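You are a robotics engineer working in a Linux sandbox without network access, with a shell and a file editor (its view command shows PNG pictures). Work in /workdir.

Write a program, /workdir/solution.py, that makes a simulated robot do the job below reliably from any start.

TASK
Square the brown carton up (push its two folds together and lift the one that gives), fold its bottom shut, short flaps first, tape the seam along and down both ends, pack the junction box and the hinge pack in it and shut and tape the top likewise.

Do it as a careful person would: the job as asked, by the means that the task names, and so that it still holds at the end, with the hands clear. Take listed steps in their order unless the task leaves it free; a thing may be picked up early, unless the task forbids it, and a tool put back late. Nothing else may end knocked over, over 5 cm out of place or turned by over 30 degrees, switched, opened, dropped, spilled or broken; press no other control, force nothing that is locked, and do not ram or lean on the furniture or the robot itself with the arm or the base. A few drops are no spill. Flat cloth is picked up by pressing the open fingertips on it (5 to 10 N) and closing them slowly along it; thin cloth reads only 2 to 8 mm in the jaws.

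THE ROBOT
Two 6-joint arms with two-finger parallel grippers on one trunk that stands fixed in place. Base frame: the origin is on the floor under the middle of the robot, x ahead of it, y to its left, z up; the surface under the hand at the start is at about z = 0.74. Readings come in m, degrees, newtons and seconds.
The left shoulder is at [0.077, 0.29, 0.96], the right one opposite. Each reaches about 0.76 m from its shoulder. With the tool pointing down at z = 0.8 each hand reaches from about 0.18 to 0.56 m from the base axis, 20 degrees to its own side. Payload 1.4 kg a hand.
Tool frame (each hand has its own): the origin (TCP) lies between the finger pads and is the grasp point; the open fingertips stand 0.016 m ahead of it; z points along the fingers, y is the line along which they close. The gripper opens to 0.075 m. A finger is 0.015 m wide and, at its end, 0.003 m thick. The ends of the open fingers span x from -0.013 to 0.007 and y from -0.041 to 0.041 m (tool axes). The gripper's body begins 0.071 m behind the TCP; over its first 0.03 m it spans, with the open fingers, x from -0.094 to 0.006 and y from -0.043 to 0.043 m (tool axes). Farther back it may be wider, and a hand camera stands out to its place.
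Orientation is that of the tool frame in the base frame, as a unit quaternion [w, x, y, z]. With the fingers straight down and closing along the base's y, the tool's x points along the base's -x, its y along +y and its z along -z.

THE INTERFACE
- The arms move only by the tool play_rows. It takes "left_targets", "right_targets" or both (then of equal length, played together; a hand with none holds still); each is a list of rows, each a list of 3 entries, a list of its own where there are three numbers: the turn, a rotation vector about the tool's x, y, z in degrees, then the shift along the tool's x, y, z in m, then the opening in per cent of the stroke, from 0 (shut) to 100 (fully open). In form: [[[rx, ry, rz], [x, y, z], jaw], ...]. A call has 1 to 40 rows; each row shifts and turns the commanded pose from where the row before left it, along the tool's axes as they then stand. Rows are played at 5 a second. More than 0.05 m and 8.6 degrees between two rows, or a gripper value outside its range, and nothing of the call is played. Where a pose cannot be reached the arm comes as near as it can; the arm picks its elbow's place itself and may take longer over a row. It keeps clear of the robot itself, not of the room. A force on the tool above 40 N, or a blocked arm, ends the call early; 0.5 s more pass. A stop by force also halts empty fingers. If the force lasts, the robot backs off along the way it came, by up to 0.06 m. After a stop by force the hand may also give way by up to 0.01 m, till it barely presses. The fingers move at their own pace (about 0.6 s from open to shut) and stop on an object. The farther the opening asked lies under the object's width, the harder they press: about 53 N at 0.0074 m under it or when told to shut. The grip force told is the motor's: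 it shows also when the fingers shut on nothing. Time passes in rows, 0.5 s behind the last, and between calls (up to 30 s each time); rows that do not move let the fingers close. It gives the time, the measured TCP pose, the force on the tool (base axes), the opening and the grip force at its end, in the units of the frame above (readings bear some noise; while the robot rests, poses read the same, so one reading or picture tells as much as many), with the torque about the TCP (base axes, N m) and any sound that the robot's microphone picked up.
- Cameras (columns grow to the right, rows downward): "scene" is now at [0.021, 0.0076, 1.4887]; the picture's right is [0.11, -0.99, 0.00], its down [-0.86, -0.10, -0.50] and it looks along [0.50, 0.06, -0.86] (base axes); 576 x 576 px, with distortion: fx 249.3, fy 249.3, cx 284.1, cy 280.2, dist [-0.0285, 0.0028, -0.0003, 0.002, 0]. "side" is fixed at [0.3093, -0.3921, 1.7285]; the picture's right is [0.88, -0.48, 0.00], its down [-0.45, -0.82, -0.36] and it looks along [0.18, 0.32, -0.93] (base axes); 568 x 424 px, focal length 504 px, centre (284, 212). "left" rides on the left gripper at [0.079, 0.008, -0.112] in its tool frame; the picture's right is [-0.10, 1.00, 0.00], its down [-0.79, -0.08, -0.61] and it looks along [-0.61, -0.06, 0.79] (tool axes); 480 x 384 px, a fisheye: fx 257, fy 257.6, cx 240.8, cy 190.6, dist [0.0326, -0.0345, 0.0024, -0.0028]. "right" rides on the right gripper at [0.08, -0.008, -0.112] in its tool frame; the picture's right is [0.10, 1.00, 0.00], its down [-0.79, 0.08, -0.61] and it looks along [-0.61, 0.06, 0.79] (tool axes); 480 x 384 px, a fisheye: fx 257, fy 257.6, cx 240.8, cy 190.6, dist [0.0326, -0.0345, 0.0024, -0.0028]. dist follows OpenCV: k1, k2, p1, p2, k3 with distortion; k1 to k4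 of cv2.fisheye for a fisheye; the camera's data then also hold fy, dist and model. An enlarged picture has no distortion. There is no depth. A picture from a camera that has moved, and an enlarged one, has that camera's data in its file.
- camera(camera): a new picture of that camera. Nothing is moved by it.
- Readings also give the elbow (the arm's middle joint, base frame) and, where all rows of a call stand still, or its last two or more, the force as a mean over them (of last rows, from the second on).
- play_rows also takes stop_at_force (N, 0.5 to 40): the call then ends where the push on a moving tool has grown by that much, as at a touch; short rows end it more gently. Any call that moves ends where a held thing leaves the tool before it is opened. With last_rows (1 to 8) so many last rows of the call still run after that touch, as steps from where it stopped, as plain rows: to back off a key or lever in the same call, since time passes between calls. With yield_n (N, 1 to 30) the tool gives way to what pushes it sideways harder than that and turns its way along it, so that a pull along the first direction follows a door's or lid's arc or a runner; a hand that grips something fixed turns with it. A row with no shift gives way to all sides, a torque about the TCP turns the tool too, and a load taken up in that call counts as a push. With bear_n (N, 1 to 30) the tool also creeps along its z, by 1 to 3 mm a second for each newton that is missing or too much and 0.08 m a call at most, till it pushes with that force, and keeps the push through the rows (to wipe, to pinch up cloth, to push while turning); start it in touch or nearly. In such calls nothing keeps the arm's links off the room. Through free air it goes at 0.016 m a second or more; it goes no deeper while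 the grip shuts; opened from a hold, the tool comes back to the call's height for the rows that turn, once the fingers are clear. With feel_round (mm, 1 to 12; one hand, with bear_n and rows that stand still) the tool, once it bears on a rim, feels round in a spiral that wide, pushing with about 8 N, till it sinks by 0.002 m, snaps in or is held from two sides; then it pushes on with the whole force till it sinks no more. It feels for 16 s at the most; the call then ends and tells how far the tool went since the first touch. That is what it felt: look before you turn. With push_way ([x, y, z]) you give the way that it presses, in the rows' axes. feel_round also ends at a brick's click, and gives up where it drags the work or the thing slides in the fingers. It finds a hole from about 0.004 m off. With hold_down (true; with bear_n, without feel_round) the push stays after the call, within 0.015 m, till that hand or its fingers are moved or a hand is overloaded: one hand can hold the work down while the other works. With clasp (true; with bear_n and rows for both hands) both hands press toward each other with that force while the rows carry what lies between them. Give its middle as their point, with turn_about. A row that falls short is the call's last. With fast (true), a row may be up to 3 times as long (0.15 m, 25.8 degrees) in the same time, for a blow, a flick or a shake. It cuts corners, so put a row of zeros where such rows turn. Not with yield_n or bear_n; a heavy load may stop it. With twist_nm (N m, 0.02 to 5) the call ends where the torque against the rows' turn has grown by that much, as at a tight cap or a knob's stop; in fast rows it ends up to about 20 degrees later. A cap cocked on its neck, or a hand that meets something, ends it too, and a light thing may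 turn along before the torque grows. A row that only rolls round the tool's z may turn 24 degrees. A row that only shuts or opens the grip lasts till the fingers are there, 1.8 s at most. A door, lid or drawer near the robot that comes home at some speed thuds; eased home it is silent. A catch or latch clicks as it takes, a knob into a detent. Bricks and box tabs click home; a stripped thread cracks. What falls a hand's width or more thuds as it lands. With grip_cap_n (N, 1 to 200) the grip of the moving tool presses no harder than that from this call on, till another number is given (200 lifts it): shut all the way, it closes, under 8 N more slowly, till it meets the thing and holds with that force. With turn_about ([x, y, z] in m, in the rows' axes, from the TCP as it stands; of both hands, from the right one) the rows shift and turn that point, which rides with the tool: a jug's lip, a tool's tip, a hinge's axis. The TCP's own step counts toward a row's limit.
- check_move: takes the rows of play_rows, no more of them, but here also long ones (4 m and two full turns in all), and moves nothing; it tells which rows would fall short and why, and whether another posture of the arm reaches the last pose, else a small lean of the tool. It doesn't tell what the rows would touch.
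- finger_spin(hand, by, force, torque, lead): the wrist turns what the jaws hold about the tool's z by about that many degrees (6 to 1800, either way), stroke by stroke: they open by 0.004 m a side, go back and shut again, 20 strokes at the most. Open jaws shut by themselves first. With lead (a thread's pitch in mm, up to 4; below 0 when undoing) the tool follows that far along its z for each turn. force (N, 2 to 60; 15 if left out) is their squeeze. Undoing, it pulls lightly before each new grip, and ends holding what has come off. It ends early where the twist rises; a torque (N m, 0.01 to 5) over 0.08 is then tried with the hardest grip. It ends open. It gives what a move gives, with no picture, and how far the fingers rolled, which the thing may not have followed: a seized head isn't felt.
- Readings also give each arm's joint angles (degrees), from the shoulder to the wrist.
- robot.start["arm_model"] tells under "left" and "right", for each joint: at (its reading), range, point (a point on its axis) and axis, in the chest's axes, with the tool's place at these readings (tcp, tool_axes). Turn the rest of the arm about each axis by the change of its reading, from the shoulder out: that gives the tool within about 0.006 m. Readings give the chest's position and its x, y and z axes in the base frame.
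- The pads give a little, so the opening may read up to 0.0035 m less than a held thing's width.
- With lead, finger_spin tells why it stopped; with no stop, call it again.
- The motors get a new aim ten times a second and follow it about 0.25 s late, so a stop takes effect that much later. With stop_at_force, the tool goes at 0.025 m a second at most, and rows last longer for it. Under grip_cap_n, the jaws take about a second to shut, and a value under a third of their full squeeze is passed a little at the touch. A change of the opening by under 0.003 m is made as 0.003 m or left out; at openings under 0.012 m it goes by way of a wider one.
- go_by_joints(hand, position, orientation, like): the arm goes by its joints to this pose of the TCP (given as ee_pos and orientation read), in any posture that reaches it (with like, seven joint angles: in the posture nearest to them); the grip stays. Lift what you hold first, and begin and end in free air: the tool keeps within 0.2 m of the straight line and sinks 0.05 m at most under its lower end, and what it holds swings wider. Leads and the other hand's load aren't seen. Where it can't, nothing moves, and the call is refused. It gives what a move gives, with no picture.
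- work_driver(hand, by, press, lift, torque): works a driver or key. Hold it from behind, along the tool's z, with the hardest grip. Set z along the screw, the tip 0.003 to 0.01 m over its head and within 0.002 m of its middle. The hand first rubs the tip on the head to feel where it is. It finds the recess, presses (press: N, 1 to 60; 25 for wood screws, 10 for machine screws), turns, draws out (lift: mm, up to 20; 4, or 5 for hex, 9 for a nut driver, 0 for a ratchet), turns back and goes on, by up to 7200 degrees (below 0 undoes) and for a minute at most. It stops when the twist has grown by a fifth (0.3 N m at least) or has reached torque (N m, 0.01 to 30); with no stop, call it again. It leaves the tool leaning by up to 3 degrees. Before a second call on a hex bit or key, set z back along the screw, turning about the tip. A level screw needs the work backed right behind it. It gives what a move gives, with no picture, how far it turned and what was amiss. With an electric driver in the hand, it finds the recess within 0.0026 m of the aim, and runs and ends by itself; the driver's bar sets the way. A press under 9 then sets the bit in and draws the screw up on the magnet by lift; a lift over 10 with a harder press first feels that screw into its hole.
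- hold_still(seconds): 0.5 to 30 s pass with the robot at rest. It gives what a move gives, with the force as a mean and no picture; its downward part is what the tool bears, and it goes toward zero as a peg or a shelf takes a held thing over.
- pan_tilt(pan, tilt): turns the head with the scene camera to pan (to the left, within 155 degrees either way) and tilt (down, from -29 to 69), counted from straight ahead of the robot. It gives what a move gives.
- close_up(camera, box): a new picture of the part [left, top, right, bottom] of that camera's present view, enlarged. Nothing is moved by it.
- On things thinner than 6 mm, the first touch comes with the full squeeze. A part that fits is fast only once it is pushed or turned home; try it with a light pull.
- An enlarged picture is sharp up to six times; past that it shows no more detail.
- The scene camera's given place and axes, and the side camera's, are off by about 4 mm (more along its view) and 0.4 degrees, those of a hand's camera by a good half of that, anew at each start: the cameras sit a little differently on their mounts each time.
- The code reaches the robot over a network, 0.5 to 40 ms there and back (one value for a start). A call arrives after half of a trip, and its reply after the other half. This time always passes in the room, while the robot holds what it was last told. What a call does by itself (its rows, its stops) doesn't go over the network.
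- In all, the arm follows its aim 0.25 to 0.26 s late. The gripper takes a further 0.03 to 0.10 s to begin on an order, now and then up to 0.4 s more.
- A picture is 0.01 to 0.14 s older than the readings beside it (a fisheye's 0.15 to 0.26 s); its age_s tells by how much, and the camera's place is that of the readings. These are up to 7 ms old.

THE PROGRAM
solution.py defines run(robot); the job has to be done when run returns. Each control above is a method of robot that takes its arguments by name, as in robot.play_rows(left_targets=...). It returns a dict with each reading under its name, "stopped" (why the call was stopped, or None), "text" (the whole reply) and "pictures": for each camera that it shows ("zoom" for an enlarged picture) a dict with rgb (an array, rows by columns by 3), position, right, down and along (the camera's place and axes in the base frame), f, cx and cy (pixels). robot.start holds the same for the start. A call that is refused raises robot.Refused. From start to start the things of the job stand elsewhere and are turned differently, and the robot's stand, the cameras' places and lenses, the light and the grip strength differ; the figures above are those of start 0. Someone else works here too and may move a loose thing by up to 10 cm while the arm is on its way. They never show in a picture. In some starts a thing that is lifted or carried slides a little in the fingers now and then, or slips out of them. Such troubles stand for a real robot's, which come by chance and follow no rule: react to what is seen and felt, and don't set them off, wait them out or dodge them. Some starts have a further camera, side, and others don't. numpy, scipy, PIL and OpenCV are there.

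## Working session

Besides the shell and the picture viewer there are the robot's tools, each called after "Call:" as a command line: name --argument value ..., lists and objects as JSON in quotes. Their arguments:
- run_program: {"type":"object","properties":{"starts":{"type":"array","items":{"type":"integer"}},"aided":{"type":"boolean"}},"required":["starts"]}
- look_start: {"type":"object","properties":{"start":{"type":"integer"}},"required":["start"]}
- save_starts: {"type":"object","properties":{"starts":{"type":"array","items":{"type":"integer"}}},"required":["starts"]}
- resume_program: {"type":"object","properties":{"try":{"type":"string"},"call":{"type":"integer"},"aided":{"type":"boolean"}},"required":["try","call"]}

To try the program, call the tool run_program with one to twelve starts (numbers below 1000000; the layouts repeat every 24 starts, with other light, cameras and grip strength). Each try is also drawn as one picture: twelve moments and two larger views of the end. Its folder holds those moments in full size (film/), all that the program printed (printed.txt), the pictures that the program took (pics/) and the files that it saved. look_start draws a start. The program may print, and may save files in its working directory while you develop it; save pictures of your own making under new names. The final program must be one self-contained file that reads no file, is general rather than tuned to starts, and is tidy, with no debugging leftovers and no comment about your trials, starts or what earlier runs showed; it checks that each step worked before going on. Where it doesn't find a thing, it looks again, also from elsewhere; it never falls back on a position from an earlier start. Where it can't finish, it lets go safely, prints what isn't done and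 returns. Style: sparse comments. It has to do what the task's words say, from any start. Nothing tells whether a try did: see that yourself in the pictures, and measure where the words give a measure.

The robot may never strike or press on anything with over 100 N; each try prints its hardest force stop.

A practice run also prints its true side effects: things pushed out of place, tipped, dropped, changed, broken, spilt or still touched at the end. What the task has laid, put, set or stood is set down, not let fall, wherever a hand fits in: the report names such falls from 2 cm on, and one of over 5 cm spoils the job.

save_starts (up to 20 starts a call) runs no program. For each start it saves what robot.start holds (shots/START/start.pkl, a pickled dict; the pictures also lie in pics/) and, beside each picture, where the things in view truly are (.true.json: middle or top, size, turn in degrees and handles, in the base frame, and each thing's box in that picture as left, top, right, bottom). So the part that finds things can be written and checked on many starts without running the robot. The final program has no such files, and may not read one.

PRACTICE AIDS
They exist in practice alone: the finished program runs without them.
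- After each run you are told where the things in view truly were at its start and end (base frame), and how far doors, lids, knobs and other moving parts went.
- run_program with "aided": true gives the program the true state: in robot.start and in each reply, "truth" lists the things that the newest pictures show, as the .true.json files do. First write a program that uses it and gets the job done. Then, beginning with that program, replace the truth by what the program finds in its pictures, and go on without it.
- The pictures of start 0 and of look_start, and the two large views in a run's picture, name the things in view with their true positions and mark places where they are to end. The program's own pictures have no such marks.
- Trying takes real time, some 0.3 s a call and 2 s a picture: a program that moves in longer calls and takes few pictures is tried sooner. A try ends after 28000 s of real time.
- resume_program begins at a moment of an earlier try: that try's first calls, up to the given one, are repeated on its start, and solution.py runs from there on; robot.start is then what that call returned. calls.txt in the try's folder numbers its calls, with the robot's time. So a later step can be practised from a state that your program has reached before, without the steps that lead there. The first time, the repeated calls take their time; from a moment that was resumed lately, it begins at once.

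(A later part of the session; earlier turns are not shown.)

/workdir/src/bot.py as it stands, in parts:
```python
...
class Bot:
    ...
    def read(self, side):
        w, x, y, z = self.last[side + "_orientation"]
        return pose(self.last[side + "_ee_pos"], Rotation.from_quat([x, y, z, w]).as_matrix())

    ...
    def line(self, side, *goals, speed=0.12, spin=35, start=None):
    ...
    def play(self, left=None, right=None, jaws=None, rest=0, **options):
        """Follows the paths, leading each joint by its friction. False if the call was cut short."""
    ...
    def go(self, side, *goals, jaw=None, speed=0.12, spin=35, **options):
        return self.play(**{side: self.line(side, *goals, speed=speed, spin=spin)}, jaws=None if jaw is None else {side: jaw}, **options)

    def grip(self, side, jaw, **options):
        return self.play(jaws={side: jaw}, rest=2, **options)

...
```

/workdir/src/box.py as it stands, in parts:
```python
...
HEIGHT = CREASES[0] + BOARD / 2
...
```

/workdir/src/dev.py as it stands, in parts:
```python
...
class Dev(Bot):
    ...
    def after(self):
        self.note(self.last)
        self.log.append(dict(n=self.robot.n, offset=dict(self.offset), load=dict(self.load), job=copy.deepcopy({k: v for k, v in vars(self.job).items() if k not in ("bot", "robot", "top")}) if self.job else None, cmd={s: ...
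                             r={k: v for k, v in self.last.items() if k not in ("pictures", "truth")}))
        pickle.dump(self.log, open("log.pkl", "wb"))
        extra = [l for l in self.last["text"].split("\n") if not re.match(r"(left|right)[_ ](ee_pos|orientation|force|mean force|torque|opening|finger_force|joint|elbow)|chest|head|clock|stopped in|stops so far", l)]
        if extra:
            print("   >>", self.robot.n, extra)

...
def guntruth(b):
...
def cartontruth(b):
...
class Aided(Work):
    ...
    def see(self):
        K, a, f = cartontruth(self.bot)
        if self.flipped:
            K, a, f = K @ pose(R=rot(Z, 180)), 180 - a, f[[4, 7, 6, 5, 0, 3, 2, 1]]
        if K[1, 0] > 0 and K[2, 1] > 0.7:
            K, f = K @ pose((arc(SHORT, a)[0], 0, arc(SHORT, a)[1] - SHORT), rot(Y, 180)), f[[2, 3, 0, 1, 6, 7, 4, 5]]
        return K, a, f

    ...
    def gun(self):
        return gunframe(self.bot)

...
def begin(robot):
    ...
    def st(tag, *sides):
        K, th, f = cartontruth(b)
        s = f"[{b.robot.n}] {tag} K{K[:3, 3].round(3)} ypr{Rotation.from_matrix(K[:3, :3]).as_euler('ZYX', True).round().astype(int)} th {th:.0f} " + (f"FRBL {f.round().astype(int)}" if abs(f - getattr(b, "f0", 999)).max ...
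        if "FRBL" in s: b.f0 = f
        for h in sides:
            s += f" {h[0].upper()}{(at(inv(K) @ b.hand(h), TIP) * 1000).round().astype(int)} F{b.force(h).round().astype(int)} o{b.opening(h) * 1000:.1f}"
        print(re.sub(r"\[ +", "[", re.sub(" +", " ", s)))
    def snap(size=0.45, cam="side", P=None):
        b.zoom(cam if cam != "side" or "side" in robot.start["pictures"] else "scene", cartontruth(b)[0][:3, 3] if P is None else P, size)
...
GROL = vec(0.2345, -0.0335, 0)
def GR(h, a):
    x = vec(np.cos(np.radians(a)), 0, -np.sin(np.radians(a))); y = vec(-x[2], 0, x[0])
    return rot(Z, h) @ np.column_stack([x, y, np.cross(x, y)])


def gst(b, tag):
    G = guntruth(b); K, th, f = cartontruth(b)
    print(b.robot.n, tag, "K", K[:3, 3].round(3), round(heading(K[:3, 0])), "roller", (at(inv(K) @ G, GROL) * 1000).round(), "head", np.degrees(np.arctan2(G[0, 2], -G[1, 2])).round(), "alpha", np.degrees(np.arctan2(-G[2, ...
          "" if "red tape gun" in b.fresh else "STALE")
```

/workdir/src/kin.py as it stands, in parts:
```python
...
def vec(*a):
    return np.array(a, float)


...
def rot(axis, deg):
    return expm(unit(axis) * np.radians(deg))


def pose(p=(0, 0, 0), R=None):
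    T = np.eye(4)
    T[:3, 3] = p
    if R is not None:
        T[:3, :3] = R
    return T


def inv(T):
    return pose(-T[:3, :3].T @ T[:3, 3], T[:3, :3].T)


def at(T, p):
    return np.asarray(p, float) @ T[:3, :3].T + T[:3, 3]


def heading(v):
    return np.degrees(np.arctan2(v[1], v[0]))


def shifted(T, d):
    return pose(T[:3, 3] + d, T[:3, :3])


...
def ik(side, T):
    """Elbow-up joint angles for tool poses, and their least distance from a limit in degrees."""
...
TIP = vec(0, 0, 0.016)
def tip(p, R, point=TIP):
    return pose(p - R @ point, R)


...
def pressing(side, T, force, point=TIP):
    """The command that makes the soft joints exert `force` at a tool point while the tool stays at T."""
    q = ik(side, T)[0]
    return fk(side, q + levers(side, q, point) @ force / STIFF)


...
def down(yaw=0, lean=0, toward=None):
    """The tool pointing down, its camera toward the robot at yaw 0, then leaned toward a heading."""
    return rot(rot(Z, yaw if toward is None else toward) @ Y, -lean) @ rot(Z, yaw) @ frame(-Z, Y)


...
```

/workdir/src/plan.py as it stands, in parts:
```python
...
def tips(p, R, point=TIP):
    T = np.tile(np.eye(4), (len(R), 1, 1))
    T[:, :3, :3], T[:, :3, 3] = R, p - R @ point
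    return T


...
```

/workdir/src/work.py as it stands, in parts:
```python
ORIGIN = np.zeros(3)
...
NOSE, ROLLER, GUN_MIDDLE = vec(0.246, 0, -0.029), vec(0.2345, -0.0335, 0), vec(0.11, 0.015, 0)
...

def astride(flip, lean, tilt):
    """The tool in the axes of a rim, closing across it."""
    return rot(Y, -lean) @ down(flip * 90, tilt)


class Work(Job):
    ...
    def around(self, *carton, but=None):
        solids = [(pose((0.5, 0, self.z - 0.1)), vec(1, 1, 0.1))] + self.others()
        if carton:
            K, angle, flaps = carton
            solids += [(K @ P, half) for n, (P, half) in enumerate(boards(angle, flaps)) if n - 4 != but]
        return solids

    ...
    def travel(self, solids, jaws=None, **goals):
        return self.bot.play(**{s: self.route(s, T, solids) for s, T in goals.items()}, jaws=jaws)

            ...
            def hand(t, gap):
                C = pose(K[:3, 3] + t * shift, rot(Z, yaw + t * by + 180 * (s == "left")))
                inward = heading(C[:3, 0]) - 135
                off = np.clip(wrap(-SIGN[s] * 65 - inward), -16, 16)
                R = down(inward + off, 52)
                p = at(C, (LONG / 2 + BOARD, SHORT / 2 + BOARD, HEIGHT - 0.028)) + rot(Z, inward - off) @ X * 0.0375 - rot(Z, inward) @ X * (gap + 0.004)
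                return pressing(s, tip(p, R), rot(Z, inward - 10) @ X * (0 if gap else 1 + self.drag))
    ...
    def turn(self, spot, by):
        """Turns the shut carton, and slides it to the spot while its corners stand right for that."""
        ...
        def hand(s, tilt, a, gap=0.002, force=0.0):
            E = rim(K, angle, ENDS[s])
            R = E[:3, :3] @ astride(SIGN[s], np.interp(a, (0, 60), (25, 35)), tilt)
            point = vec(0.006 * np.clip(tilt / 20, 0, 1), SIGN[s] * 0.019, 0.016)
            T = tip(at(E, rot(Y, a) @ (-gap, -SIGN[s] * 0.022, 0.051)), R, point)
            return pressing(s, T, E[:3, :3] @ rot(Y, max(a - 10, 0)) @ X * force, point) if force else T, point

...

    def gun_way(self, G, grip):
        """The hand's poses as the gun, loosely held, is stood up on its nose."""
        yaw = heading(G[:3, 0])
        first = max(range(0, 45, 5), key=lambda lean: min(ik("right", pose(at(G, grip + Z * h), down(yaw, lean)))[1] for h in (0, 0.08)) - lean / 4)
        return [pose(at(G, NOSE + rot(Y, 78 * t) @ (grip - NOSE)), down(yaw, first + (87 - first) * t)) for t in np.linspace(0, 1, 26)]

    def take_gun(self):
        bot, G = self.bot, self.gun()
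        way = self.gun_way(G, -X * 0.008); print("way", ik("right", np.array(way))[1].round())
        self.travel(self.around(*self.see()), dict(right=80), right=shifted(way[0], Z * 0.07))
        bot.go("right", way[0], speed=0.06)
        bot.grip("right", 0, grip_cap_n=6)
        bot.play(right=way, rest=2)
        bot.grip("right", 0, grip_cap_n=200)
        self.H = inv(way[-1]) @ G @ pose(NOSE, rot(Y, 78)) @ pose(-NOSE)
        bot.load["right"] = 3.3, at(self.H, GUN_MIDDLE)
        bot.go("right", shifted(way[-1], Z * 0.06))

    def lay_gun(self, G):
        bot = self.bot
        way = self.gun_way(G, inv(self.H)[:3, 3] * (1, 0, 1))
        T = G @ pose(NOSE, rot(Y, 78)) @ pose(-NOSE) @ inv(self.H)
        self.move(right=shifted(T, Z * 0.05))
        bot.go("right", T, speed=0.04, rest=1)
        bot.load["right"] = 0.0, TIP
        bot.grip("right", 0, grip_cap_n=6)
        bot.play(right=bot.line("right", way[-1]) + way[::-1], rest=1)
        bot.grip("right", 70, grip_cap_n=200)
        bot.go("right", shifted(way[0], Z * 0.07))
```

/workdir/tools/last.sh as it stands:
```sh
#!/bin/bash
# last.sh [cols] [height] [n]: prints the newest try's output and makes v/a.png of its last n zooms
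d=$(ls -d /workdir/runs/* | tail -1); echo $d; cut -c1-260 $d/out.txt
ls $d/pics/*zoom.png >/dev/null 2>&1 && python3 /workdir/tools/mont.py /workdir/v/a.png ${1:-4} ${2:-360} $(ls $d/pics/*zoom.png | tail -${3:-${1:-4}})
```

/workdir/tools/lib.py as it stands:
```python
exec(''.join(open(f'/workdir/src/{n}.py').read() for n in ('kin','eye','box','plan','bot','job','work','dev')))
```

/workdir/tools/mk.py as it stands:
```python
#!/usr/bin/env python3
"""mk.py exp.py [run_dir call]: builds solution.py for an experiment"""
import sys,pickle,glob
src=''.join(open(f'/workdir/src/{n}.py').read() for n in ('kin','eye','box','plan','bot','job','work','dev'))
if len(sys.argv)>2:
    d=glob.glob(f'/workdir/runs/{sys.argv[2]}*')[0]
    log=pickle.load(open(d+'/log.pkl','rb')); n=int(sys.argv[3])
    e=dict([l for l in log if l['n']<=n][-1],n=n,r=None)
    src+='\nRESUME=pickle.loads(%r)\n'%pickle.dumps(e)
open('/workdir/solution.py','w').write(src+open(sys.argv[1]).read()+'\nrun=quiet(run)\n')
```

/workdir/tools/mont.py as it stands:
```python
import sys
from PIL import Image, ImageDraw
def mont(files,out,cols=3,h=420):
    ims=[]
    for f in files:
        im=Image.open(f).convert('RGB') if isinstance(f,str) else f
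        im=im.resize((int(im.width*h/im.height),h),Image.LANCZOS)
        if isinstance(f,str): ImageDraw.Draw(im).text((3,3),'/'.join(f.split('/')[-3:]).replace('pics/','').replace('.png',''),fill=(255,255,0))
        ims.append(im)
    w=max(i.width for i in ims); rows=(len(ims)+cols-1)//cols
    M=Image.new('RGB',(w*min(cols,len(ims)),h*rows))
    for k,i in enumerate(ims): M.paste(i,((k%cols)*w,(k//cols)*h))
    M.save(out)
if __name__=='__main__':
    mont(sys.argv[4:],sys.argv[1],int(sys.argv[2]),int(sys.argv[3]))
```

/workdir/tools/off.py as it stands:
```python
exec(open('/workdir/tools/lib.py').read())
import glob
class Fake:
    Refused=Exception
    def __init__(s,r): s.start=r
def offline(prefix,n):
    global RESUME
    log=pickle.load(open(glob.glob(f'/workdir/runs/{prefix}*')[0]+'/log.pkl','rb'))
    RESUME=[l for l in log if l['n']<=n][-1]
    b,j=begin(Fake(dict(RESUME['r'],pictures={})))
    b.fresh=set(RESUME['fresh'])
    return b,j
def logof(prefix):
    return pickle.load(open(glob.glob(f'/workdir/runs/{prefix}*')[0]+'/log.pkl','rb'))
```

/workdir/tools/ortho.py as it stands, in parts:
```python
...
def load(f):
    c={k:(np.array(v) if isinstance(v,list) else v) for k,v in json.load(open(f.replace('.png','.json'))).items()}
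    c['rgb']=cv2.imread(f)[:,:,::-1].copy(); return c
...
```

Call:
resume_program --try "081_start10" --call 86 --aided true

```text
start 10: the program ran to its end; ended at 229 s after 31 calls; force stops 0; side effects: carton back bottom is still touched; carton front bottom is still touched; picture: runs/086_start10/film.png
truly, at the start (base frame, m): brown carton middle [0.485, -0.015, 0.75], turned -84.0 degrees; junction box middle [0.399, 0.188, 0.769], turned -84.0 degrees; brown carton inside top [0.446, -0.019, 0.822], turned -84.0 degrees; hinge pack middle [0.544, 0.283, 0.765], turned 23.0 degrees; brown carton right bottom flap middle [0.425, -0.192, 0.753], turned to -0.0 degrees (shut 90.0, open 0.0); red tape gun middle [0.555, -0.399, 0.777], turned 6.0 degrees; brown carton back bottom flap middle [0.418, -0.162, 0.759], turned to 0.0 degrees (shut 90.0, open 0.0); brown carton back wall middle [0.499, -0.154, 0.759], turned to 178.0 degrees (shut 90.0, open 0.0)
truly, at the end (base frame, m): brown carton middle [0.358, -0.027, 0.865], turned -107.0 degrees; junction box middle [0.392, 0.347, 0.769], turned -85.0 degrees; brown carton inside top [0.427, -0.048, 0.904], turned -107.0 degrees; hinge pack middle [0.544, 0.283, 0.765], turned 23.0 degrees; brown carton left bottom flap middle [0.444, 0.014, 0.907], turned to 90.0 degrees (shut 90.0, open 0.0); brown carton left wall middle [0.456, 0.048, 0.865], turned to 88.3 degrees (shut 90.0, open 0.0); brown carton front bottom flap middle [0.392, -0.037, 0.91], turned to 90.2 degrees (shut 90.0, open 0.0); brown carton back bottom flap middle [0.46, -0.062, 0.91], turned to 90.4 degrees (shut 90.0, open 0.0); brown carton right bottom flap middle [0.408, -0.113, 0.906], turned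 to 90.9 degrees (shut 90.0, open 0.0); brown carton right wall middle [0.397, -0.147, 0.865], turned to 88.3 degrees (shut 90.0, open 0.0); brown carton back wall middle [0.494, -0.072, 0.865], turned to 91.7 degrees (shut 90.0, open 0.0); brown carton left top flap middle [0.456, 0.049, 0.787], turned to -1.2 degrees (shut 90.0, open 0.0); brown carton front top flap middle [0.358, -0.027, 0.784], turned to 1.0 degrees (shut 90.0, open 0.0); brown carton right top flap middle [0.397, -0.146, 0.787], turned to 1.1 degrees (shut 90.0, open 0.0); brown carton back top flap middle [0.494, -0.072, 0.784], turned to 0.9 degrees (shut 90.0, open 0.0); red tape gun middle [0.555, -0.399, 0.777], turned 6.0 degrees
truly, parts that move: brown carton right bottom flap turns from 90 (shut) to 0 (open) degrees: -0 at the start, -0 to 153.7 on the way, 90.9 at the end; brown carton back bottom flap turns from 90 (shut) to 0 (open) degrees: 0 at the start, -4.4 to 90.4 on the way, 90.4 at the end; brown carton back wall turns from 90 (shut) to 0 (open) degrees: 178 at the start, 90.2 to 178 on the way, 91.7 at the end; brown carton left bottom flap turns from 90 (shut) to 0 (open) degrees: 54.4 at the start, 54.4 to 94.2 on the way, 90 at the end; brown carton front bottom flap turns from 90 (shut) to 0 (open) degrees: 1 at the start, 1 to 90.2 on the way, 90.2 at the end; brown carton left wall turns from 90 (shut) to 0 (open) degrees: 87.4 at the start, 87.4 to 89.8 on the way, 88.3 at the end; brown carton right wall turns from 90 (shut) to 0 (open) degrees: 87.4 at the start, 87.4 to 89.8 on the way, 88.3 at the end; brown carton right top flap turns from 90 (shut) to 0 (open) degrees: 1.1 at the start, 1.1 to 1.1 on the way, 1.1 at the end
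```

```bash
cd /workdir; tools/last.sh 5 300
```

```text
/workdir/runs/086_start10
nip 0.81 (20, 4, 0.036)
hold 0.81 [-0.3 -0.9 -0.3] [ 0.1  0.3 -0.9]
[88] deep K[0.434 -0.043 0.865] ypr[-106 0 -90] th 87 FRBL [1 141 -4 94 0 1 1 -1] L[-68 -43 -25] F[0 -2 6] o0.0 R[91 9 -32] F[0 2 5] o56.6
[90] settled K[0.434 -0.043 0.865] ypr[-106 0 -90] th 87 L[-68 -43 -25] F[-1 0 6] o0.0 R[92 10 -33] F[5 3 0] o57.0
[91] nipped K[0.429 -0.049 0.865] ypr[-107 0 -90] th 89 FRBL [1 154 -4 94 0 1 1 -1] L[-73 -43 -23] F[0 0 6] o0.0 R[87 9 -35] F[0 1 -2] o29.1
[92] free K[0.429 -0.049 0.865] ypr[-107 0 -90] th 89 FRBL [1 91 -4 94 0 1 1 -1] L[-73 -43 -23] F[0 0 6] o0.0 R[86 -88 -31] F[0 1 -2] o56.0
roll 0.65 (0, 75)
[95] pinch K[0.428 -0.049 0.865] ypr[-108 0 -90] th 90 FRBL [1 91 -1 94 0 1 0 -1] L[-74 -43 -23] F[0 -1 6] o0.0 R[71 -95 79] F[0 -1 2] o2.6
[96] rolled K[0.423 -0.047 0.865] ypr[-108 0 -90] th 89 FRBL [1 91 62 94 3 1 1 -1] L[-74 -43 -18] F[0 0 6] o0.0 R[74 -66 35] F[2 0 5] o2.6
[99] free K[0.425 -0.048 0.865] ypr[-108 0 -90] th 89 FRBL [1 91 32 94 2 1 1 -1] L[-73 -44 -20] F[0 0 6] o0.0 R[126 -101 45] F[1 2 -2] o18.6
[100] slid K[0.425 -0.048 0.865] ypr[-108 0 -90] th 89 L[-73 -44 9] F[-4 -1 3] o0.0
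roll 0.37 (0, 80)
[103] pinch K[0.426 -0.047 0.865] ypr[-107 0 -90] th 89 L[-73 -44 8] F[-5 -1 4] o0.0 R[71 -97 -64] F[-1 -1 1] o2.6
[104] rolled K[0.43 -0.046 0.865] ypr[-107 0 -90] th 88 FRBL [39 91 32 92 0 1 3 -1] L[-70 -44 5] F[-4 0 3] o0.0 R[72 -86 -30] F[-1 -1 5] o2.6
!! limit left -2.0 [ -9.  52. -36.  90.  69. 107.]
[107] out K[0.43 -0.046 0.865] ypr[-107 0 -90] th 88 FRBL [40 91 32 88 0 1 3 -1] L[-128 -68 19] F[-6 -1 -1] o0.0 R[72 -86 -30] F[-2 0 3] o2.6
[108] rolled K[0.429 -0.046 0.865] ypr[-107 0 -90] th 88 FRBL [61 91 32 89 1 1 2 -1] L[-129 -66 21] F[-6 -2 -1] o0.0 R[72 -71 -17] F[-2 -1 6] o2.6
[109] over K[0.429 -0.046 0.865] ypr[-107 0 -90] th 88 L[-61 -126 11] F[0 0 1] o74.9
[110] astride K[0.427 -0.046 0.865] ypr[-106 0 -90] th 88 FRBL [62 91 37 89 2 1 1 -1] L[-60 -90 13] F[5 -2 1] o74.9
[112] back K[0.425 -0.048 0.865] ypr[-107 0 -90] th 89 FRBL [46 91 38 88 1 1 1 -1] L[-61 -94 10] F[2 -1 3] o74.9 R[71 -82 -28] F[3 1 0] o2.6
[114] free K[0.426 -0.048 0.865] ypr[-107 0 -90] th 89 L[-62 -94 10] F[5 0 1] o74.9 R[122 -90 -11] F[-2 2 1] o18.6
[115] on K[0.427 -0.048 0.865] ypr[-107 0 -90] th 89 FRBL [63 91 60 88 0 1 2 -1] L[-63 -74 8] F[1 2 10] o56.3
[116] on K[0.427 -0.048 0.865] ypr[-107 0 -90] th 88 FRBL [90 91 90 90 1 1 1 -1] L[-64 -45 -2] F[-1 0 19] o40.0
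```

View /workdir/v/a.png

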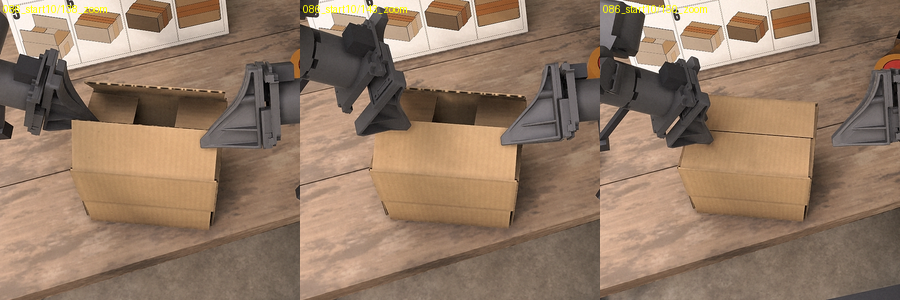

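```bash
cd /workdir; cat tools/s2.py; cat > /tmp/a.py <<'E'
exec(open('/workdir/tools/off.py').read())
b,j=offline('075',330)
print(j.H.round(3)); print(b.hand("right").round(3)); print(np.degrees(ik("right",b.hand("right"))[0]).round()); print(cartontruth(b)[0].round(3))
print(b.truth["red tape gun"])
E
python3 /tmp/a.py; cut -c1-200 runs/075*/out.txt | head -30
```

```text
exec(open('tools/lib.py').read())
import itertools,sys
def HG(beta,gx=0.0):
    R=rot(Y,-beta)@np.array([[0,0,-1],[0,1,0],[1,0,0.]])
    return pose(-R@vec(gx,0,0),R)
def arms(s,T): return [(pose(p),vec(1,1,1)*0.033) for p in forearm(s,T)]
GUN=[((0,0,0),(0.0625,0.011,0.015)),((0.125,0.022,0),(0.046,0.046,0.029)),((0.15,-0.022,-0.028),(0.09,0.02,0.002)),((0.2345,-0.0335,0),(0.012,0.012,0.028))]
def test(x,y,yaw,beta,top,left=False):
    K=pose((x,y,top),rot(Z,yaw)); h=yaw+180; Hi=inv(HG(beta)); U=K[:3,0]
    def best(pts,Rs,tags):
        Rs=np.array(Rs)
        m=np.min([ik("right",tips(at(K,(u,0,-d)),Rs,GROL)@Hi)[1] for u,d in pts],0); i=m.argmax()
        return int(m[i]),tags[i],Rs[i]
    o=[(a,dh) for a in (25,35,42) for dh in (-8,0,8)]
    r1=best([(0.118,-0.02),(0.118,0.05),(0.17,0.03),(-0.02,-0.012)],[GR(h+dh,a) for a,dh in o],o)
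    o=[(a,t) for a in (88,95) for t in (-12,0,12)]
    r2=best([(-0.118,-0.025),(-0.118,0.05),(-0.14,0.0)],[rot(U,t)@GR(h,a) for a,t in o],o)
    if not left: return min(r1[0],r2[0])
    sol=[(pose((0.5,0,0.64)),vec(1,1,0.1)),(K@pose(-Z*0.1),vec(0.104,0.074,0.1)),(pose((x+0.23,0,0.8)),vec(0.02,0.3,0.2))]
    oth=[]
    for d in (0,0.05):
        g=tip(at(K,(-0.12,0,-d)),r2[2],GROL); T=g@Hi; oth+=[(g@pose(p),vec(*s)) for p,s in GUN]+body(T,0.022)+arms("right",T)
    bb=(-9,)
    for u in (-0.08,-0.03,0.02,0.07):
        for w in (-0.055,0.055):
            T=tips(at(K,(u,w,0)),ATTITUDES); sc=ease("left",T,sol); ok=sc>0.5
            if ok.any():
                s2=clearance("left",T[ok],oth,0); i=s2.argmax(); z=T[ok][i][:3,2]
                bb=max(bb,(round(float(s2[i]),3),u,w,int(heading(z)),int(np.degrees(np.arccos(-z[2])))))
    return r1[:2],r2[:2],bb
for x in (0.38,0.46,0.54):
    res=[(min(test(x,y,yaw,beta,top) for top in (0.91,0.83)),y,yaw,beta) for y in (-0.24,-0.18,-0.12,-0.06,0) for yaw in range(-100,-35,10) for beta in range(-90,-25,10)]
    res.sort(reverse=True)
    seen=set()
    for m,y,yaw,beta in res:
        if (y,yaw) in seen or m<10: continue
        seen.add((y,yaw))
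        if len(seen)>9: break
        print(x,y,yaw,beta,m,*[test(x,y,yaw,beta,top,True) for top in (0.91,0.83)])
[[ 0.821  0.005 -0.571  0.014]
 [-0.011  1.    -0.007 -0.003]
 [ 0.571  0.012  0.821  0.002]
 [ 0.     0.     0.     1.   ]]
[[-0.735 -0.187  0.652  0.614]
 [ 0.46   0.569  0.682 -0.379]
 [-0.498  0.801 -0.332  1.052]
 [ 0.     0.     0.     1.   ]]
[-24.  51. -51.  46. -63.  15.]
[[ 0.439  0.     0.898  0.453]
 [-0.898  0.     0.439 -0.021]
 [ 0.    -1.     0.     0.865]
 [ 0.     0.     0.     1.   ]]
{'name': 'red tape gun', 'centre': [0.58, -0.293, 0.998], 'size': [0.307, 0.125, 0.058], 'yaw': 106.0, 'tilt': 89, 'foot_top_z': [0.853, 1.142], 'handles': [[0.603, -0.374, 1.042]]}
[296] hold K[0.453 -0.021 0.865] ypr[-64 0 -90] th 88 FRBL [90 100 91 92 0 1 1 -1] L[-74 -43 -6] F[1 1 20] o45.1
297 over K [ 0.453 -0.021  0.865] -64 roller [ 64. -80.   9.] head 107.0 alpha 35.0 tilt 91 F [ 4. -2. -2.] 
298 u 0.060 d -0.014 F 0 e [-3. -4. -1.] K [ 0.453 -0.021  0.865] -64 roller [ 58. -60.   2.] head 108.0 alpha 34.0 tilt 91 F [ 5. -2. -1.] 
   >> 299 ['heard: rip']
299 u 0.060 d -0.012 F 6 e [-6. -7. -3.] K [ 0.453 -0.021  0.865] -64 roller [ 60. -59.   3.] head 109.0 alpha 35.0 tilt 90 F [ 2. -1.  6.] 
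300 u 0.075 d -0.012 F 6 e [ 0. -7. -0.] K [ 0.453 -0.021  0.865] -64 roller [ 67. -58.  -0.] head 109.0 alpha 35.0 tilt 90 F [-4.  3. -1.] 
   >> 301 ['heard: rip']
301 u 0.090 d -0.012 F 6 e [ 3. -7.  2.] K [ 0.453 -0.021  0.865] -64 roller [ 77. -60.  -1.] head 109.0 alpha 33.0 tilt 90 F [-4.  2. -1.] 
302 u 0.100 d -0.012 F 0.01 e [ 1. -2. -0.] K [ 0.453 -0.021  0.865] -64 roller [ 94. -59.   1.] head 108.0 alpha 34.0 tilt 91 F [-6.  2. -7.] 
303 u 0.122 d -0.012 F 0 e [-7. -7. -2.] K [ 0.453 -0.021  0.865] -64 roller [125. -54.   1.] head 108.0 alpha 35.0 tilt 91 F [-6.  2. -6.] 
304 u 0.122 d 0.006 F 0 e [ 1. -4.  1.] K [ 0.453 -0.021  0.865] -64 roller [120. -39.  -2.] head 108.0 alpha 35.0 tilt 91 F [ 5. -4. -2.] 
305 u 0.122 d 0.006 F 0 e [ 0. -1. -0.] K [ 0.453 -0.021  0.865] -64 roller [120. -42.   2.] head 107.0 alpha 35.0 tilt 91 F [-2.  0. -7.] 
306 u 0.117 d 0.006 F 2 e [-1.  0.  1.] K [ 0.453 -0.021  0.865] -64 roller [120. -40.  -2.] head 108.0 alpha 35.0 tilt 91 F [ 5. -6. -3.] 
   >> 307 ['heard: rip']
307 u 0.117 d 0.006 F 4 e [2. 1. 2.] K [ 0.453 -0.021  0.865] -64 roller [120. -40.  -1.] head 107.0 alpha 35.0 tilt 91 F [ 3. -5. -2.] 
308 u 0.117 d 0.014 F 5 e [3. 5. 2.] K [ 0.453 -0.021  0.865] -64 roller [121. -33.   1.] head 107.0 alpha 36.0 tilt 91 F [ 1. -6. -3.] 
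   >> 309 ['heard: rip']
309 u 0.117 d 0.022 F 5 e [3. 0. 0.] K [ 0.453 -0.021  0.865] -64 roller [121. -22.  -0.] head 108.0 alpha 36.0 tilt 91 F [ 3. -7. -2.] 
310 u 0.117 d 0.030 F 5 e [ 3.  1. -0.] K [ 0.453 -0.021  0.865] -64 roller [120. -15.   2.] head 107.0 alpha 35.0 tilt 91 F [ 1. -6. -3.] 
   >> 311 ['heard: rip']
311 u 0.117 d 0.038 F 5 e [ 4.  1. -1.] K [ 0.453 -0.021  0.865] -64 roller [120.  -5.   5.] head 107.0 alpha 36.0 tilt 90 F [ 2. -6. -1.] 
312 u 0.117 d 0.046 F 5 e [ 4.  1. -1.] K [ 0.453 -0.021  0.865] -64 roller [120.   2.   3.] head 108.0 alpha 36.0 tilt 90 F [ 2. -6. -2.] 
313 u 0.117 d 0.054 F 5 e [ 3.  1. -0.] K [ 0.453 -0.021  0.865] -64 roller [120.  11.   3.] head 108.0 alpha 36.0 tilt 90 F [ 2. -5. -3.] 
314 u 0.117 d 0.062 F 5 e [ 3.  0. -1.] K [ 0.453 -0.021  0.865] -64 roller [120.  19.   5.] head 107.0 alpha 36.0 tilt 90 F [ 3. -6. -1.] 
315 u 0.117 d 0.070 F 5 e [ 3.  1. -1.] K [ 0.453 -0.021  0.865] -64 roller [120.  26.   3.] head 108.0 alpha 36.0 tilt 90 F [ 3. -6. -2.] 
316 u 0.117 d 0.060 F 7 e [ 8. -1.  4.] K [ 0.453 -0.021  0.865] -64 roller [121.  23.   0.] head 107.0 alpha 37.0 tilt 91 F [ 3. -6. -7.] 
317 u 0.117 d 0.060 F 9 e [11.  2.  5.] K [ 0.452 -0.021  0.865] -64 roller [120.  23.   0.] head 107.0 alpha 37.0 tilt 91 F [ 0. -7. -4.] 
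318 u 0.117 d 0.060 F 0.01 e [-6. -3. -7.] K [ 0.453 -0.021  0.865] -64 roller [124.  18.  10.] head 106.0 alpha 37.0 tilt 90 F [ 0. -0. -3.] 
   >> 319 ['heard: snap']
319 off K [ 0.453 -0.021  0.865] -64 roller [222.  -6.  11.] head 106.0 alpha 38.0 tilt 89 F [-4.  3. -5.] 
```

View /workdir/runs/075_start10/film.png

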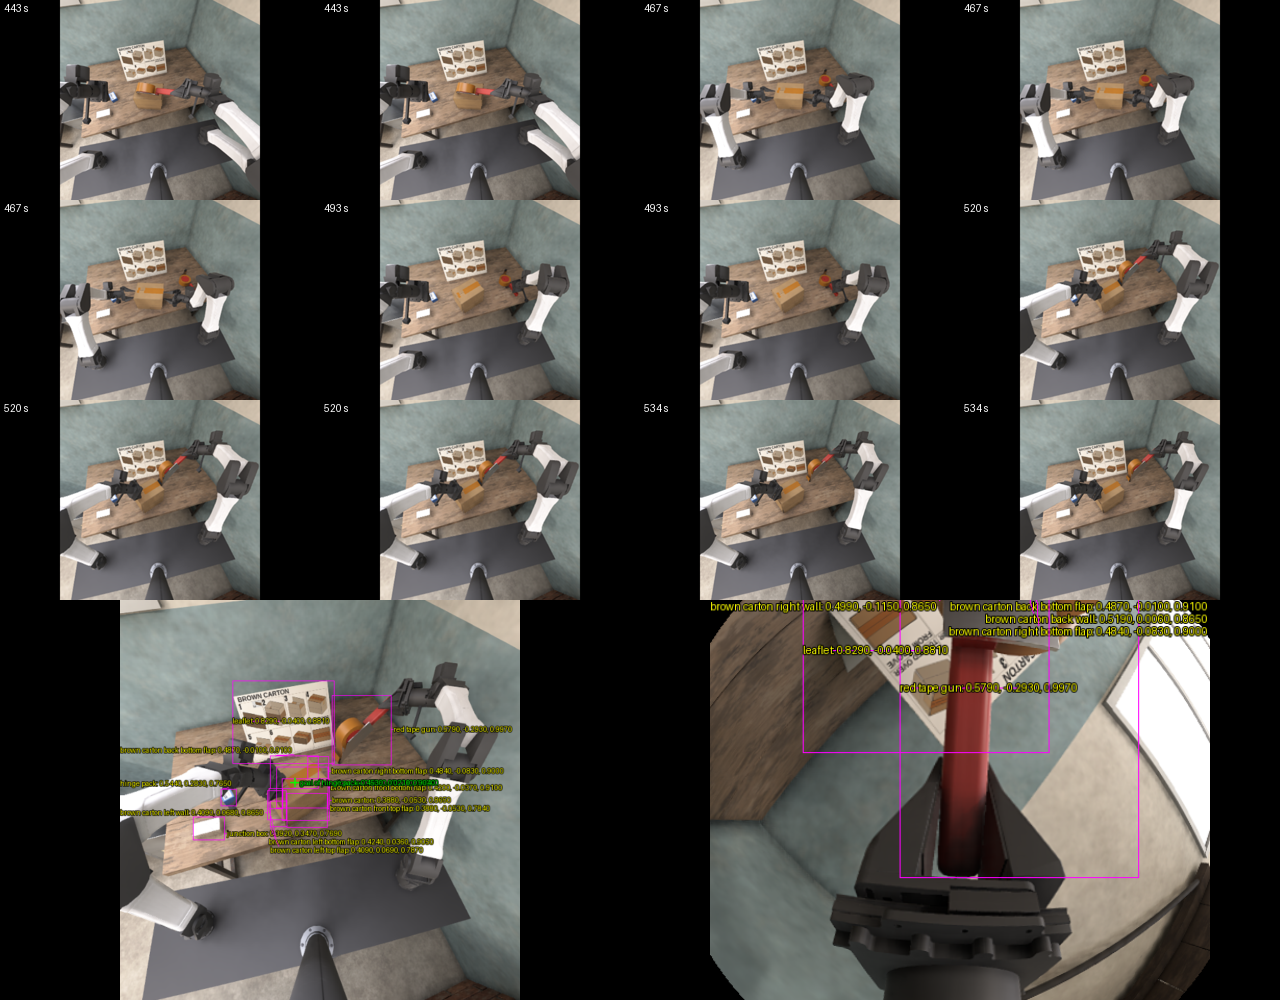

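```bash
cd /workdir; cat > tools/s3.py <<'E'
exec(open('tools/lib.py').read())
def HG(beta,flip):
    return pose(R=rot(Z,180*flip)@rot(Y,-beta)@np.array([[0,0,-1],[0,1,0],[1,0,0.]]))
def test(x,y,yaw,beta,flip,top):
    K=pose((x,y,top),rot(Z,yaw)); h=yaw+180; Hi=inv(HG(beta,flip))
    o=[(a,dh) for a in (28,35,42) for dh in (-8,0)]
    Rs=np.array([GR(h+dh,a) for a,dh in o])
    m=np.min([ik("right",tips(at(K,(u,0,-d)),Rs,GROL)@Hi)[1] for u,d in [(0.118,-0.02),(0.118,0.05),(0.18,0.03),(-0.02,-0.012),(-0.02,-0.05)]],0)
    return int(m.max())
for flip in (0,1):
  print('beta',list(range(-60,61,15)))
  for x,y,yaw in ((0.45,-0.04,-90),(0.43,-0.04,-108),(0.48,-0.04,-108),(0.48,0.03,-108),(0.53,-0.04,-108),(0.48,0.0,-120)):
    print(flip,x,y,yaw,*[[test(x,y,yaw,beta,flip,top) for beta in range(-60,61,15)] for top in (0.91,0.835)])
E
python3 tools/s3.py
```

```text
beta [-60, -45, -30, -15, 0, 15, 30, 45, 60]
0 0.45 -0.04 -90 [39, 37, 25, -5, -31, -42, -52, -60, -67] [34, 37, 35, 12, -15, -35, -45, -53, -60]
0 0.43 -0.04 -108 [26, 38, 31, 11, -6, -23, -39, -49, -67] [10, 22, 36, 29, 10, -5, -22, -34, -49]
0 0.48 -0.04 -108 [31, 43, 41, 19, -2, -24, -45, -58, -67] [16, 29, 38, 36, 14, -6, -27, -44, -59]
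0 0.48 0.03 -108 [30, 40, 46, 34, 12, -9, -31, -50, -65] [15, 26, 38, 44, 29, 7, -14, -34, -54]
0 0.53 -0.04 -108 [37, 48, 45, 26, -1, -30, -45, -55, -65] [25, 38, 44, 41, 15, -10, -37, -48, -58]
0 0.48 0.0 -120 [26, 33, 42, 33, 16, 0, -16, -32, -52] [11, 16, 25, 37, 33, 17, 0, -17, -36]
beta [-60, -45, -30, -15, 0, 15, 30, 45, 60]
1 0.45 -0.04 -90 [-13, -38, -53, -37, -45, -51, -60, -67, -74] [-13, -38, -53, -37, -42, -34, -52, -60, -68]
1 0.43 -0.04 -108 [-6, -23, -45, -40, -28, -39, -40, -49, -60] [-10, -23, -45, -40, -28, -39, -30, -33, -44]
1 0.48 -0.04 -108 [-2, -16, -33, -47, -37, -38, -43, -54, -73] [-6, -16, -33, -47, -37, -38, -34, -38, -54]
1 0.48 0.03 -108 [3, 0, -13, -30, -47, -42, -43, -46, -69] [0, -2, -13, -30, -47, -42, -43, -36, -50]
1 0.53 -0.04 -108 [0, -10, -28, -46, -39, -44, -45, -65, -73] [-5, -10, -28, -46, -39, -44, -42, -46, -66]
1 0.48 0.0 -120 [23, 17, 5, -11, -36, -39, -31, -43, -48] [7, 10, 5, -11, -36, -39, -31, -35, -32]
```

```bash
cd /workdir; cat > /tmp/a.py <<'E'
exec(open('tools/lib.py').read())
import glob
def truths(n):
    T={}
    for f in glob.glob(f'shots/{n}/pics/*.true.json'):
        d=json.load(open(f))
        for t in (d if isinstance(d,list) else d.get('things',[])): T[t['name']]=t
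    return T
for n in range(24):
    T=truths(n); g=T['red tape gun']; G=pose(g['handles'][0],rot(Z,g['yaw'])); yaw=g['yaw']; grip=-X*0.004
    res=[]
    for th in (35,45,55):
        b=(-99,)
        for first in range(0,60,5):
            way=[pose(at(G,grip+Z*0.07),down(yaw,first))]+[pose(at(G, NOSE + rot(Y, th * t) @ (grip - NOSE)), down(yaw, first + (120-th - first) * t)) for t in np.linspace(0, 1, 8)]
            way.append(shifted(way[-1],Z*0.05))
            b=max(b,(int(ik("right",np.array(way))[1].min()),first))
        res.append(b)
    c=T['brown carton']
    print(n,np.round(g['handles'][0][:2],2),yaw,res,'carton',np.round(c['centre'][:2],2),c['yaw'],*[(np.round(T[k]['centre'][:2],2),T[k]['yaw']) if k in T else None for k in ('junction box','hinge pack','leaflet')])
E
python3 /tmp/a.py | sed 's/array//g; s/\.0\b//g'; cat >> tools/off.py <<'E'
def truths(n):
    T={}
    for f in glob.glob(f'/workdir/shots/{n}/pics/*.true.json'):
        d=json.load(open(f))
        for t in (d if isinstance(d,list) else d.get('things',[])): T[t['name']]=t
    return T
E
```

```text
Traceback (most recent call last):
  File "/tmp/a.py", line 19, in <module>
    c=T['brown carton']
      ~^^^^^^^^^^^^^^^^
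KeyError: 'brown carton'
```

```bash
cd /workdir; sed -i "s/c=T\['brown carton'\]/c=T['brown carton inside']; c['centre']=at(pose(c['top'],rot(Z,c['yaw'])),(0,0.0397,0))/" /tmp/a.py; python3 /tmp/a.py | sed 's/array//g; s/\.0\b//g; s/  */ /g'
```

```text
0 [ 0.39 -0.45] -24 [(8, 50), (33, 20), (50, 15)] carton [ 0.46 -0.12] -97 (([0.46, 0.15]), 44) (([0.56, 0.11]), 101) NoneTraceback (most recent call last):
  File "/tmp/a.py", line 10, in <module>
    T=truths(n); g=T['red tape gun']; G=pose(g['handles'][0],rot(Z,g['yaw'])); yaw=g['yaw']; grip=-X*0.004
                   ~^^^^^^^^^^^^^^^^
KeyError: 'red tape gun'
```

```bash
cd /workdir; sed -i "s/T=truths(n); g=/T=truths(n)\n    if 'red tape gun' not in T or 'brown carton inside' not in T: print(n,list(T)); continue\n    g=/" /tmp/a.py; python3 /tmp/a.py | sed 's/array//g; s/\.0\b//g; s/  */ /g'
```

```text
0 [ 0.39 -0.45] -24 [(8, 50), (33, 20), (50, 15)] carton [ 0.46 -0.12] -97 (([0.46, 0.15]), 44) (([0.56, 0.11]), 101) None
1 ['brown carton', 'junction box', 'brown carton inside', 'hinge pack', 'brown carton left bottom flap', 'brown carton left wall', 'brown carton front bottom flap', 'brown carton left top flap', 'brown carton front top flap', 'brown carton back bottom flap', 'brown carton back wall', 'brown carton back top flap']
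2 [ 0.33 -0.53] 11 [(1, 50), (30, 25), (41, 15)] carton [ 0.45 -0.11] -91 (([0.46, 0.09]), -3) (([0.57, 0.05]), 57) (([ 0.76, -0.24]), -103)
3 [ 0.47 -0.5 ] -12 [(18, 55), (49, 40), (52, 40)] carton [ 0.52 -0.12] -80 (([0.49, 0.12]), 33) (([0.59, 0.16]), -89) None
4 [ 0.46 -0.37] -9 [(16, 55), (45, 20), (56, 20)] carton [ 0.5 -0.08] -59 (([0.41, 0.2 ]), -165) (([0.58, 0.19]), -120) None
5 [ 0.34 -0.54] -1 [(-3, 50), (32, 20), (46, 10)] carton [ 0.45 -0.14] -101 (([0.48, 0.08]), 159) (([0.63, 0.1 ]), -151) None
6 ['brown carton', 'junction box', 'brown carton inside', 'hinge pack', 'brown carton back bottom flap', 'brown carton right bottom flap', 'brown carton back wall', 'brown carton front bottom flap', 'brown carton left bottom flap', 'brown carton left wall', 'brown carton back top flap', 'brown carton front top flap', 'brown carton left top flap']
7 ['brown carton', 'junction box', 'brown carton inside', 'hinge pack', 'brown carton front bottom flap', 'brown carton left bottom flap', 'brown carton back bottom flap', 'brown carton left wall', 'brown carton back wall', 'brown carton left top flap', 'brown carton front top flap', 'brown carton back top flap']
8 ['brown carton', 'junction box', 'brown carton inside', 'hinge pack', 'brown carton left bottom flap', 'brown carton front bottom flap', 'brown carton left wall', 'brown carton back bottom flap', 'brown carton left top flap', 'brown carton back wall', 'brown carton front top flap', 'brown carton back top flap']
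9 [ 0.43 -0.5 ] 9 [(20, 55), (47, 40), (54, 35)] carton [ 0.5 -0.04] -104 (([0.47, 0.14]), 92) (([0.57, 0.19]), -95) None
10 [ 0.46 -0.43] 6 [(19, 55), (50, 25), (60, 25)] carton [ 0.49 -0.01] -84 (([0.4 , 0.19]), -84) (([0.54, 0.28]), 23) None
11 [ 0.28 -0.58] -24 [(-7, 45), (28, 5), (37, 5)] carton [ 0.36 -0.25] -115 (([0.44, 0.07]), -9) (([0.55, 0.01]), 42) (([ 0.7 , -0.28]), -107)
12 [ 0.42 -0.52] 1 [(17, 55), (49, 20), (58, 25)] carton [ 0.54 -0.18] -120 (([0.51, 0.02]), -85) (([0.65, 0.1 ]), 86) None
13 ['brown carton', 'junction box', 'brown carton inside', 'hinge pack', 'brown carton left bottom flap', 'brown carton front bottom flap', 'brown carton left wall', 'brown carton back bottom flap', 'brown carton left top flap', 'brown carton back wall', 'brown carton front top flap']
14 [ 0.45 -0.56] 20 [(23, 55), (31, 50), (40, 45)] carton [ 0.49 -0.18] -112 (([0.37, 0.15]), -108) (([0.49, 0.15]), 26) (([ 0.72, -0.05]), -80)
15 [ 0.35 -0.5 ] -13 [(0, 50), (33, 25), (48, 15)] carton [ 0.47 -0.14] -87 (([0.49, 0.12]), 64) (([0.61, 0.14]), 145) None
16 ['brown carton', 'junction box', 'brown carton inside', 'hinge pack', 'brown carton left bottom flap', 'brown carton front bottom flap', 'brown carton left wall', 'brown carton back bottom flap', 'brown carton left top flap', 'brown carton back wall', 'brown carton front top flap']
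17 [ 0.42 -0.56] 24 [(15, 55), (25, 55), (35, 50)] carton [ 0.5 -0.15] -88 (([0.43, 0.15]), 65) (([0.57, 0.17]), 31) (([ 0.71, -0.13]), -85)
18 [ 0.22 -0.5 ] 1 [(4, 45), (21, 5), (30, 0)] carton [ 0.35 -0.1 ] -71 (([0.33, 0.09]), 3) (([0.48, 0.09]), 113) (([ 0.66, -0.2 ]), -95)
19 [ 0.42 -0.52] 30 [(13, 55), (23, 55), (34, 45)] carton [ 0.4 -0.02] -95 (([0.36, 0.21]), -91) (([0.48, 0.18]), 53) None
20 [ 0.36 -0.54] -14 [(2, 30), (30, 25), (51, 15)] carton [ 0.55 -0.13] -121 (([0.5 , 0.09]), 63) (([0.68, 0.09]), -127) None
21 [ 0.35 -0.49] -24 [(-1, 45), (30, 20), (49, 10)] carton [ 0.42 -0.08] -122 (([0.34, 0.14]), 1) (([0.48, 0.15]), 95) (([ 0.67, -0.1 ]), -93)
22 [ 0.32 -0.48] 1 [(-3, 45), (27, 20), (44, 10)] carton [ 0.42 -0.14] -38 (([0.47, 0.18]), 28) (([0.61, 0.17]), -123) None
23 ['brown carton', 'junction box', 'brown carton inside', 'hinge pack', 'brown carton left bottom flap', 'brown carton front bottom flap', 'brown carton back bottom flap', 'brown carton left wall', 'brown carton back wall', 'brown carton left top flap', 'brown carton front top flap', 'brown carton back top flap', 'leaflet']
```

```bash
cd /workdir; python3 - <<'E'
s=open('src/work.py').read()
a=s.index("    def gun_way")
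s=s[:a]+'''    def gun_way(self, G, grip):
        """The hand's poses as the gun, loosely held, is stood up on its nose."""
        yaw = heading(G[:3, 0])
        first = max(range(0, 45, 5), key=lambda lean: min(ik("right", pose(at(G, grip + Z * h), down(yaw, lean)))[1] for h in (0, 0.08)) - lean / 4)
        return [pose(at(G @ reared(t), grip), down(yaw, first + (70 - first) * t)) for t in np.linspace(0, 1, 18)]

    def take_gun(self, solids):
        bot, G = self.bot, self.gun()
        way = self.gun_way(G, -X * 0.008)
        self.travel(solids, dict(right=80), right=shifted(way[0], Z * 0.07))
        bot.go("right", way[0], speed=0.06)
        bot.grip("right", 0, grip_cap_n=6)
        bot.play(right=way, rest=2)
        bot.grip("right", 0, grip_cap_n=200)
        self.H = inv(way[-1]) @ G @ reared(1)
        bot.load["right"] = 3.3, at(self.H, GUN_MIDDLE)
        bot.go("right", shifted(way[-1], Z * 0.12))

    def lay_gun(self, G):
        bot = self.bot
        way = self.gun_way(G, inv(self.H)[:3, 3] * (1, 0, 1))
        T = G @ reared(1) @ inv(self.H)
        bot.go("right", shifted(T, Z * 0.12), shifted(T, Z * 0.03))
        bot.go("right", T, speed=0.03, rest=1); gst(bot, "nose")
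        bot.load["right"] = 0.0, TIP
        bot.grip("right", 0, grip_cap_n=6)
        bot.play(right=bot.line("right", way[-1]) + way[::-1], rest=1); gst(bot, "laid")
        bot.grip("right", 70, grip_cap_n=200)
        bot.go("right", shifted(way[0], Z * 0.08))

    def tape(self, K):
        """Draws tape from the seam's middle to its right end and down that end."""
        bot, U, roller = self.bot, K[:3, 0], at(self.H, ROLLER)
        R = rot(Z, heading(-U) - 5) @ rot(Y, 35) @ rot(X, 90)
        place = lambda u, h, fix=ORIGIN: tip(at(K, (u, HEIGHT + h, 0)) + fix, R, ROLLER) @ inv(self.H)
        bot.go("right", place(0.2, 0.07), place(-0.015, 0.04), rest=1); gst(bot, "over")
        print((inv(self.H) @ inv(bot.hand("right")) @ guntruth(bot)).round(3))
        self.H = inv(bot.hand("right")) @ guntruth(bot); roller = at(self.H, ROLLER)
        top = [(-0.015, 0.016, 0), (-0.015, 0.012, 3)] + [(u, 0.012, 7) for u in np.linspace(-0.015, 0.097, 9)] + [(0.1, 0.012, 0.01), (0.122, 0.012, 0)]
        end = [(0.122, -0.006, 0)] * 2 + [(0.117, -0.006, 2), (0.117, -0.006, 4)] + [(0.117, -d, 5) for d in np.linspace(0.012, 0.057, 6)] + [(0.117, -0.057, 0.01)]
        fix = ORIGIN
        for steps, way in ((top, -Z), (end, -U)):
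            for u, h, force in steps:
                bot.go("right", pressing("right", place(u, h, fix), way * force, roller), speed=0.05)
                error = at(K, (u, HEIGHT + h, 0)) - at(bot.hand("right"), roller)
                fix = np.clip(fix + 0.6 * (error - way * (error @ way) * (force > 0)), -0.04, 0.04); gst(bot, f"{u:.3f} {h:.3f} {force}")
        bot.go("right", place(0.2, -0.02), place(0.22, 0.06))

'''
s=s.replace('''def astride(''','''def reared(t):
    return pose(NOSE, rot(Y, 50 * t)) @ pose(-NOSE)


def astride(''')
open('src/work.py','w').write(s)
s=open('src/dev.py').read()
s=s.replace('''print(b.robot.n, tag, "K", K[:3, 3].round(3), round(heading(K[:3, 0])), "roller", (at(inv(K) @ G, GROL) * 1000).round(), "head", np.degrees(np.arctan2(G[0, 2], -G[1, 2])).round(), "alpha", np.degrees(np.arctan2(-G[2, 0], G[2, 1])).round(), "tilt", b.truth["red tape gun"]["tilt"], "F", b.force("right").round(),''',
'''K = b.job.see()[0]; I = lambda v: " ".join(str(int(round(x))) for x in np.ravel(v))
    print(b.robot.n, tag, "K", I(K[:2, 3] * 1000), I(heading(K[:3, 0])), "roller", I((at(inv(K) @ G, GROL) - Y * HEIGHT) * 1000), "hat", I([np.degrees(np.arctan2(G[0, 2], -G[1, 2])), np.degrees(np.arctan2(-G[2, 0], G[2, 1])), b.truth["red tape gun"]["tilt"]]), "F", I(b.force("right")),''')
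s=s.replace('''print("   >>", self.robot.n, extra)''','''print(">>", *extra, end=" ")''')
open('src/dev.py','w').write(s)
E
cat > exp/e48.py <<'E'

def run(robot):
    b,j=begin(robot)
    G=j.gun()
    j.take_gun(j.around(*j.see()))
    j.tape(j.see()[0])
    j.lay_gun(G)
    b.go("left",shifted(b.hand("left"),Z*0.08)); st("free")
    snap(0.4,"scene")
    j.turn(vec(0.45,-0.03,0),180)
    snap(0.4,"scene")
E
python3 tools/mk.py exp/e48.py 086 116
```

```text
(no output)
```

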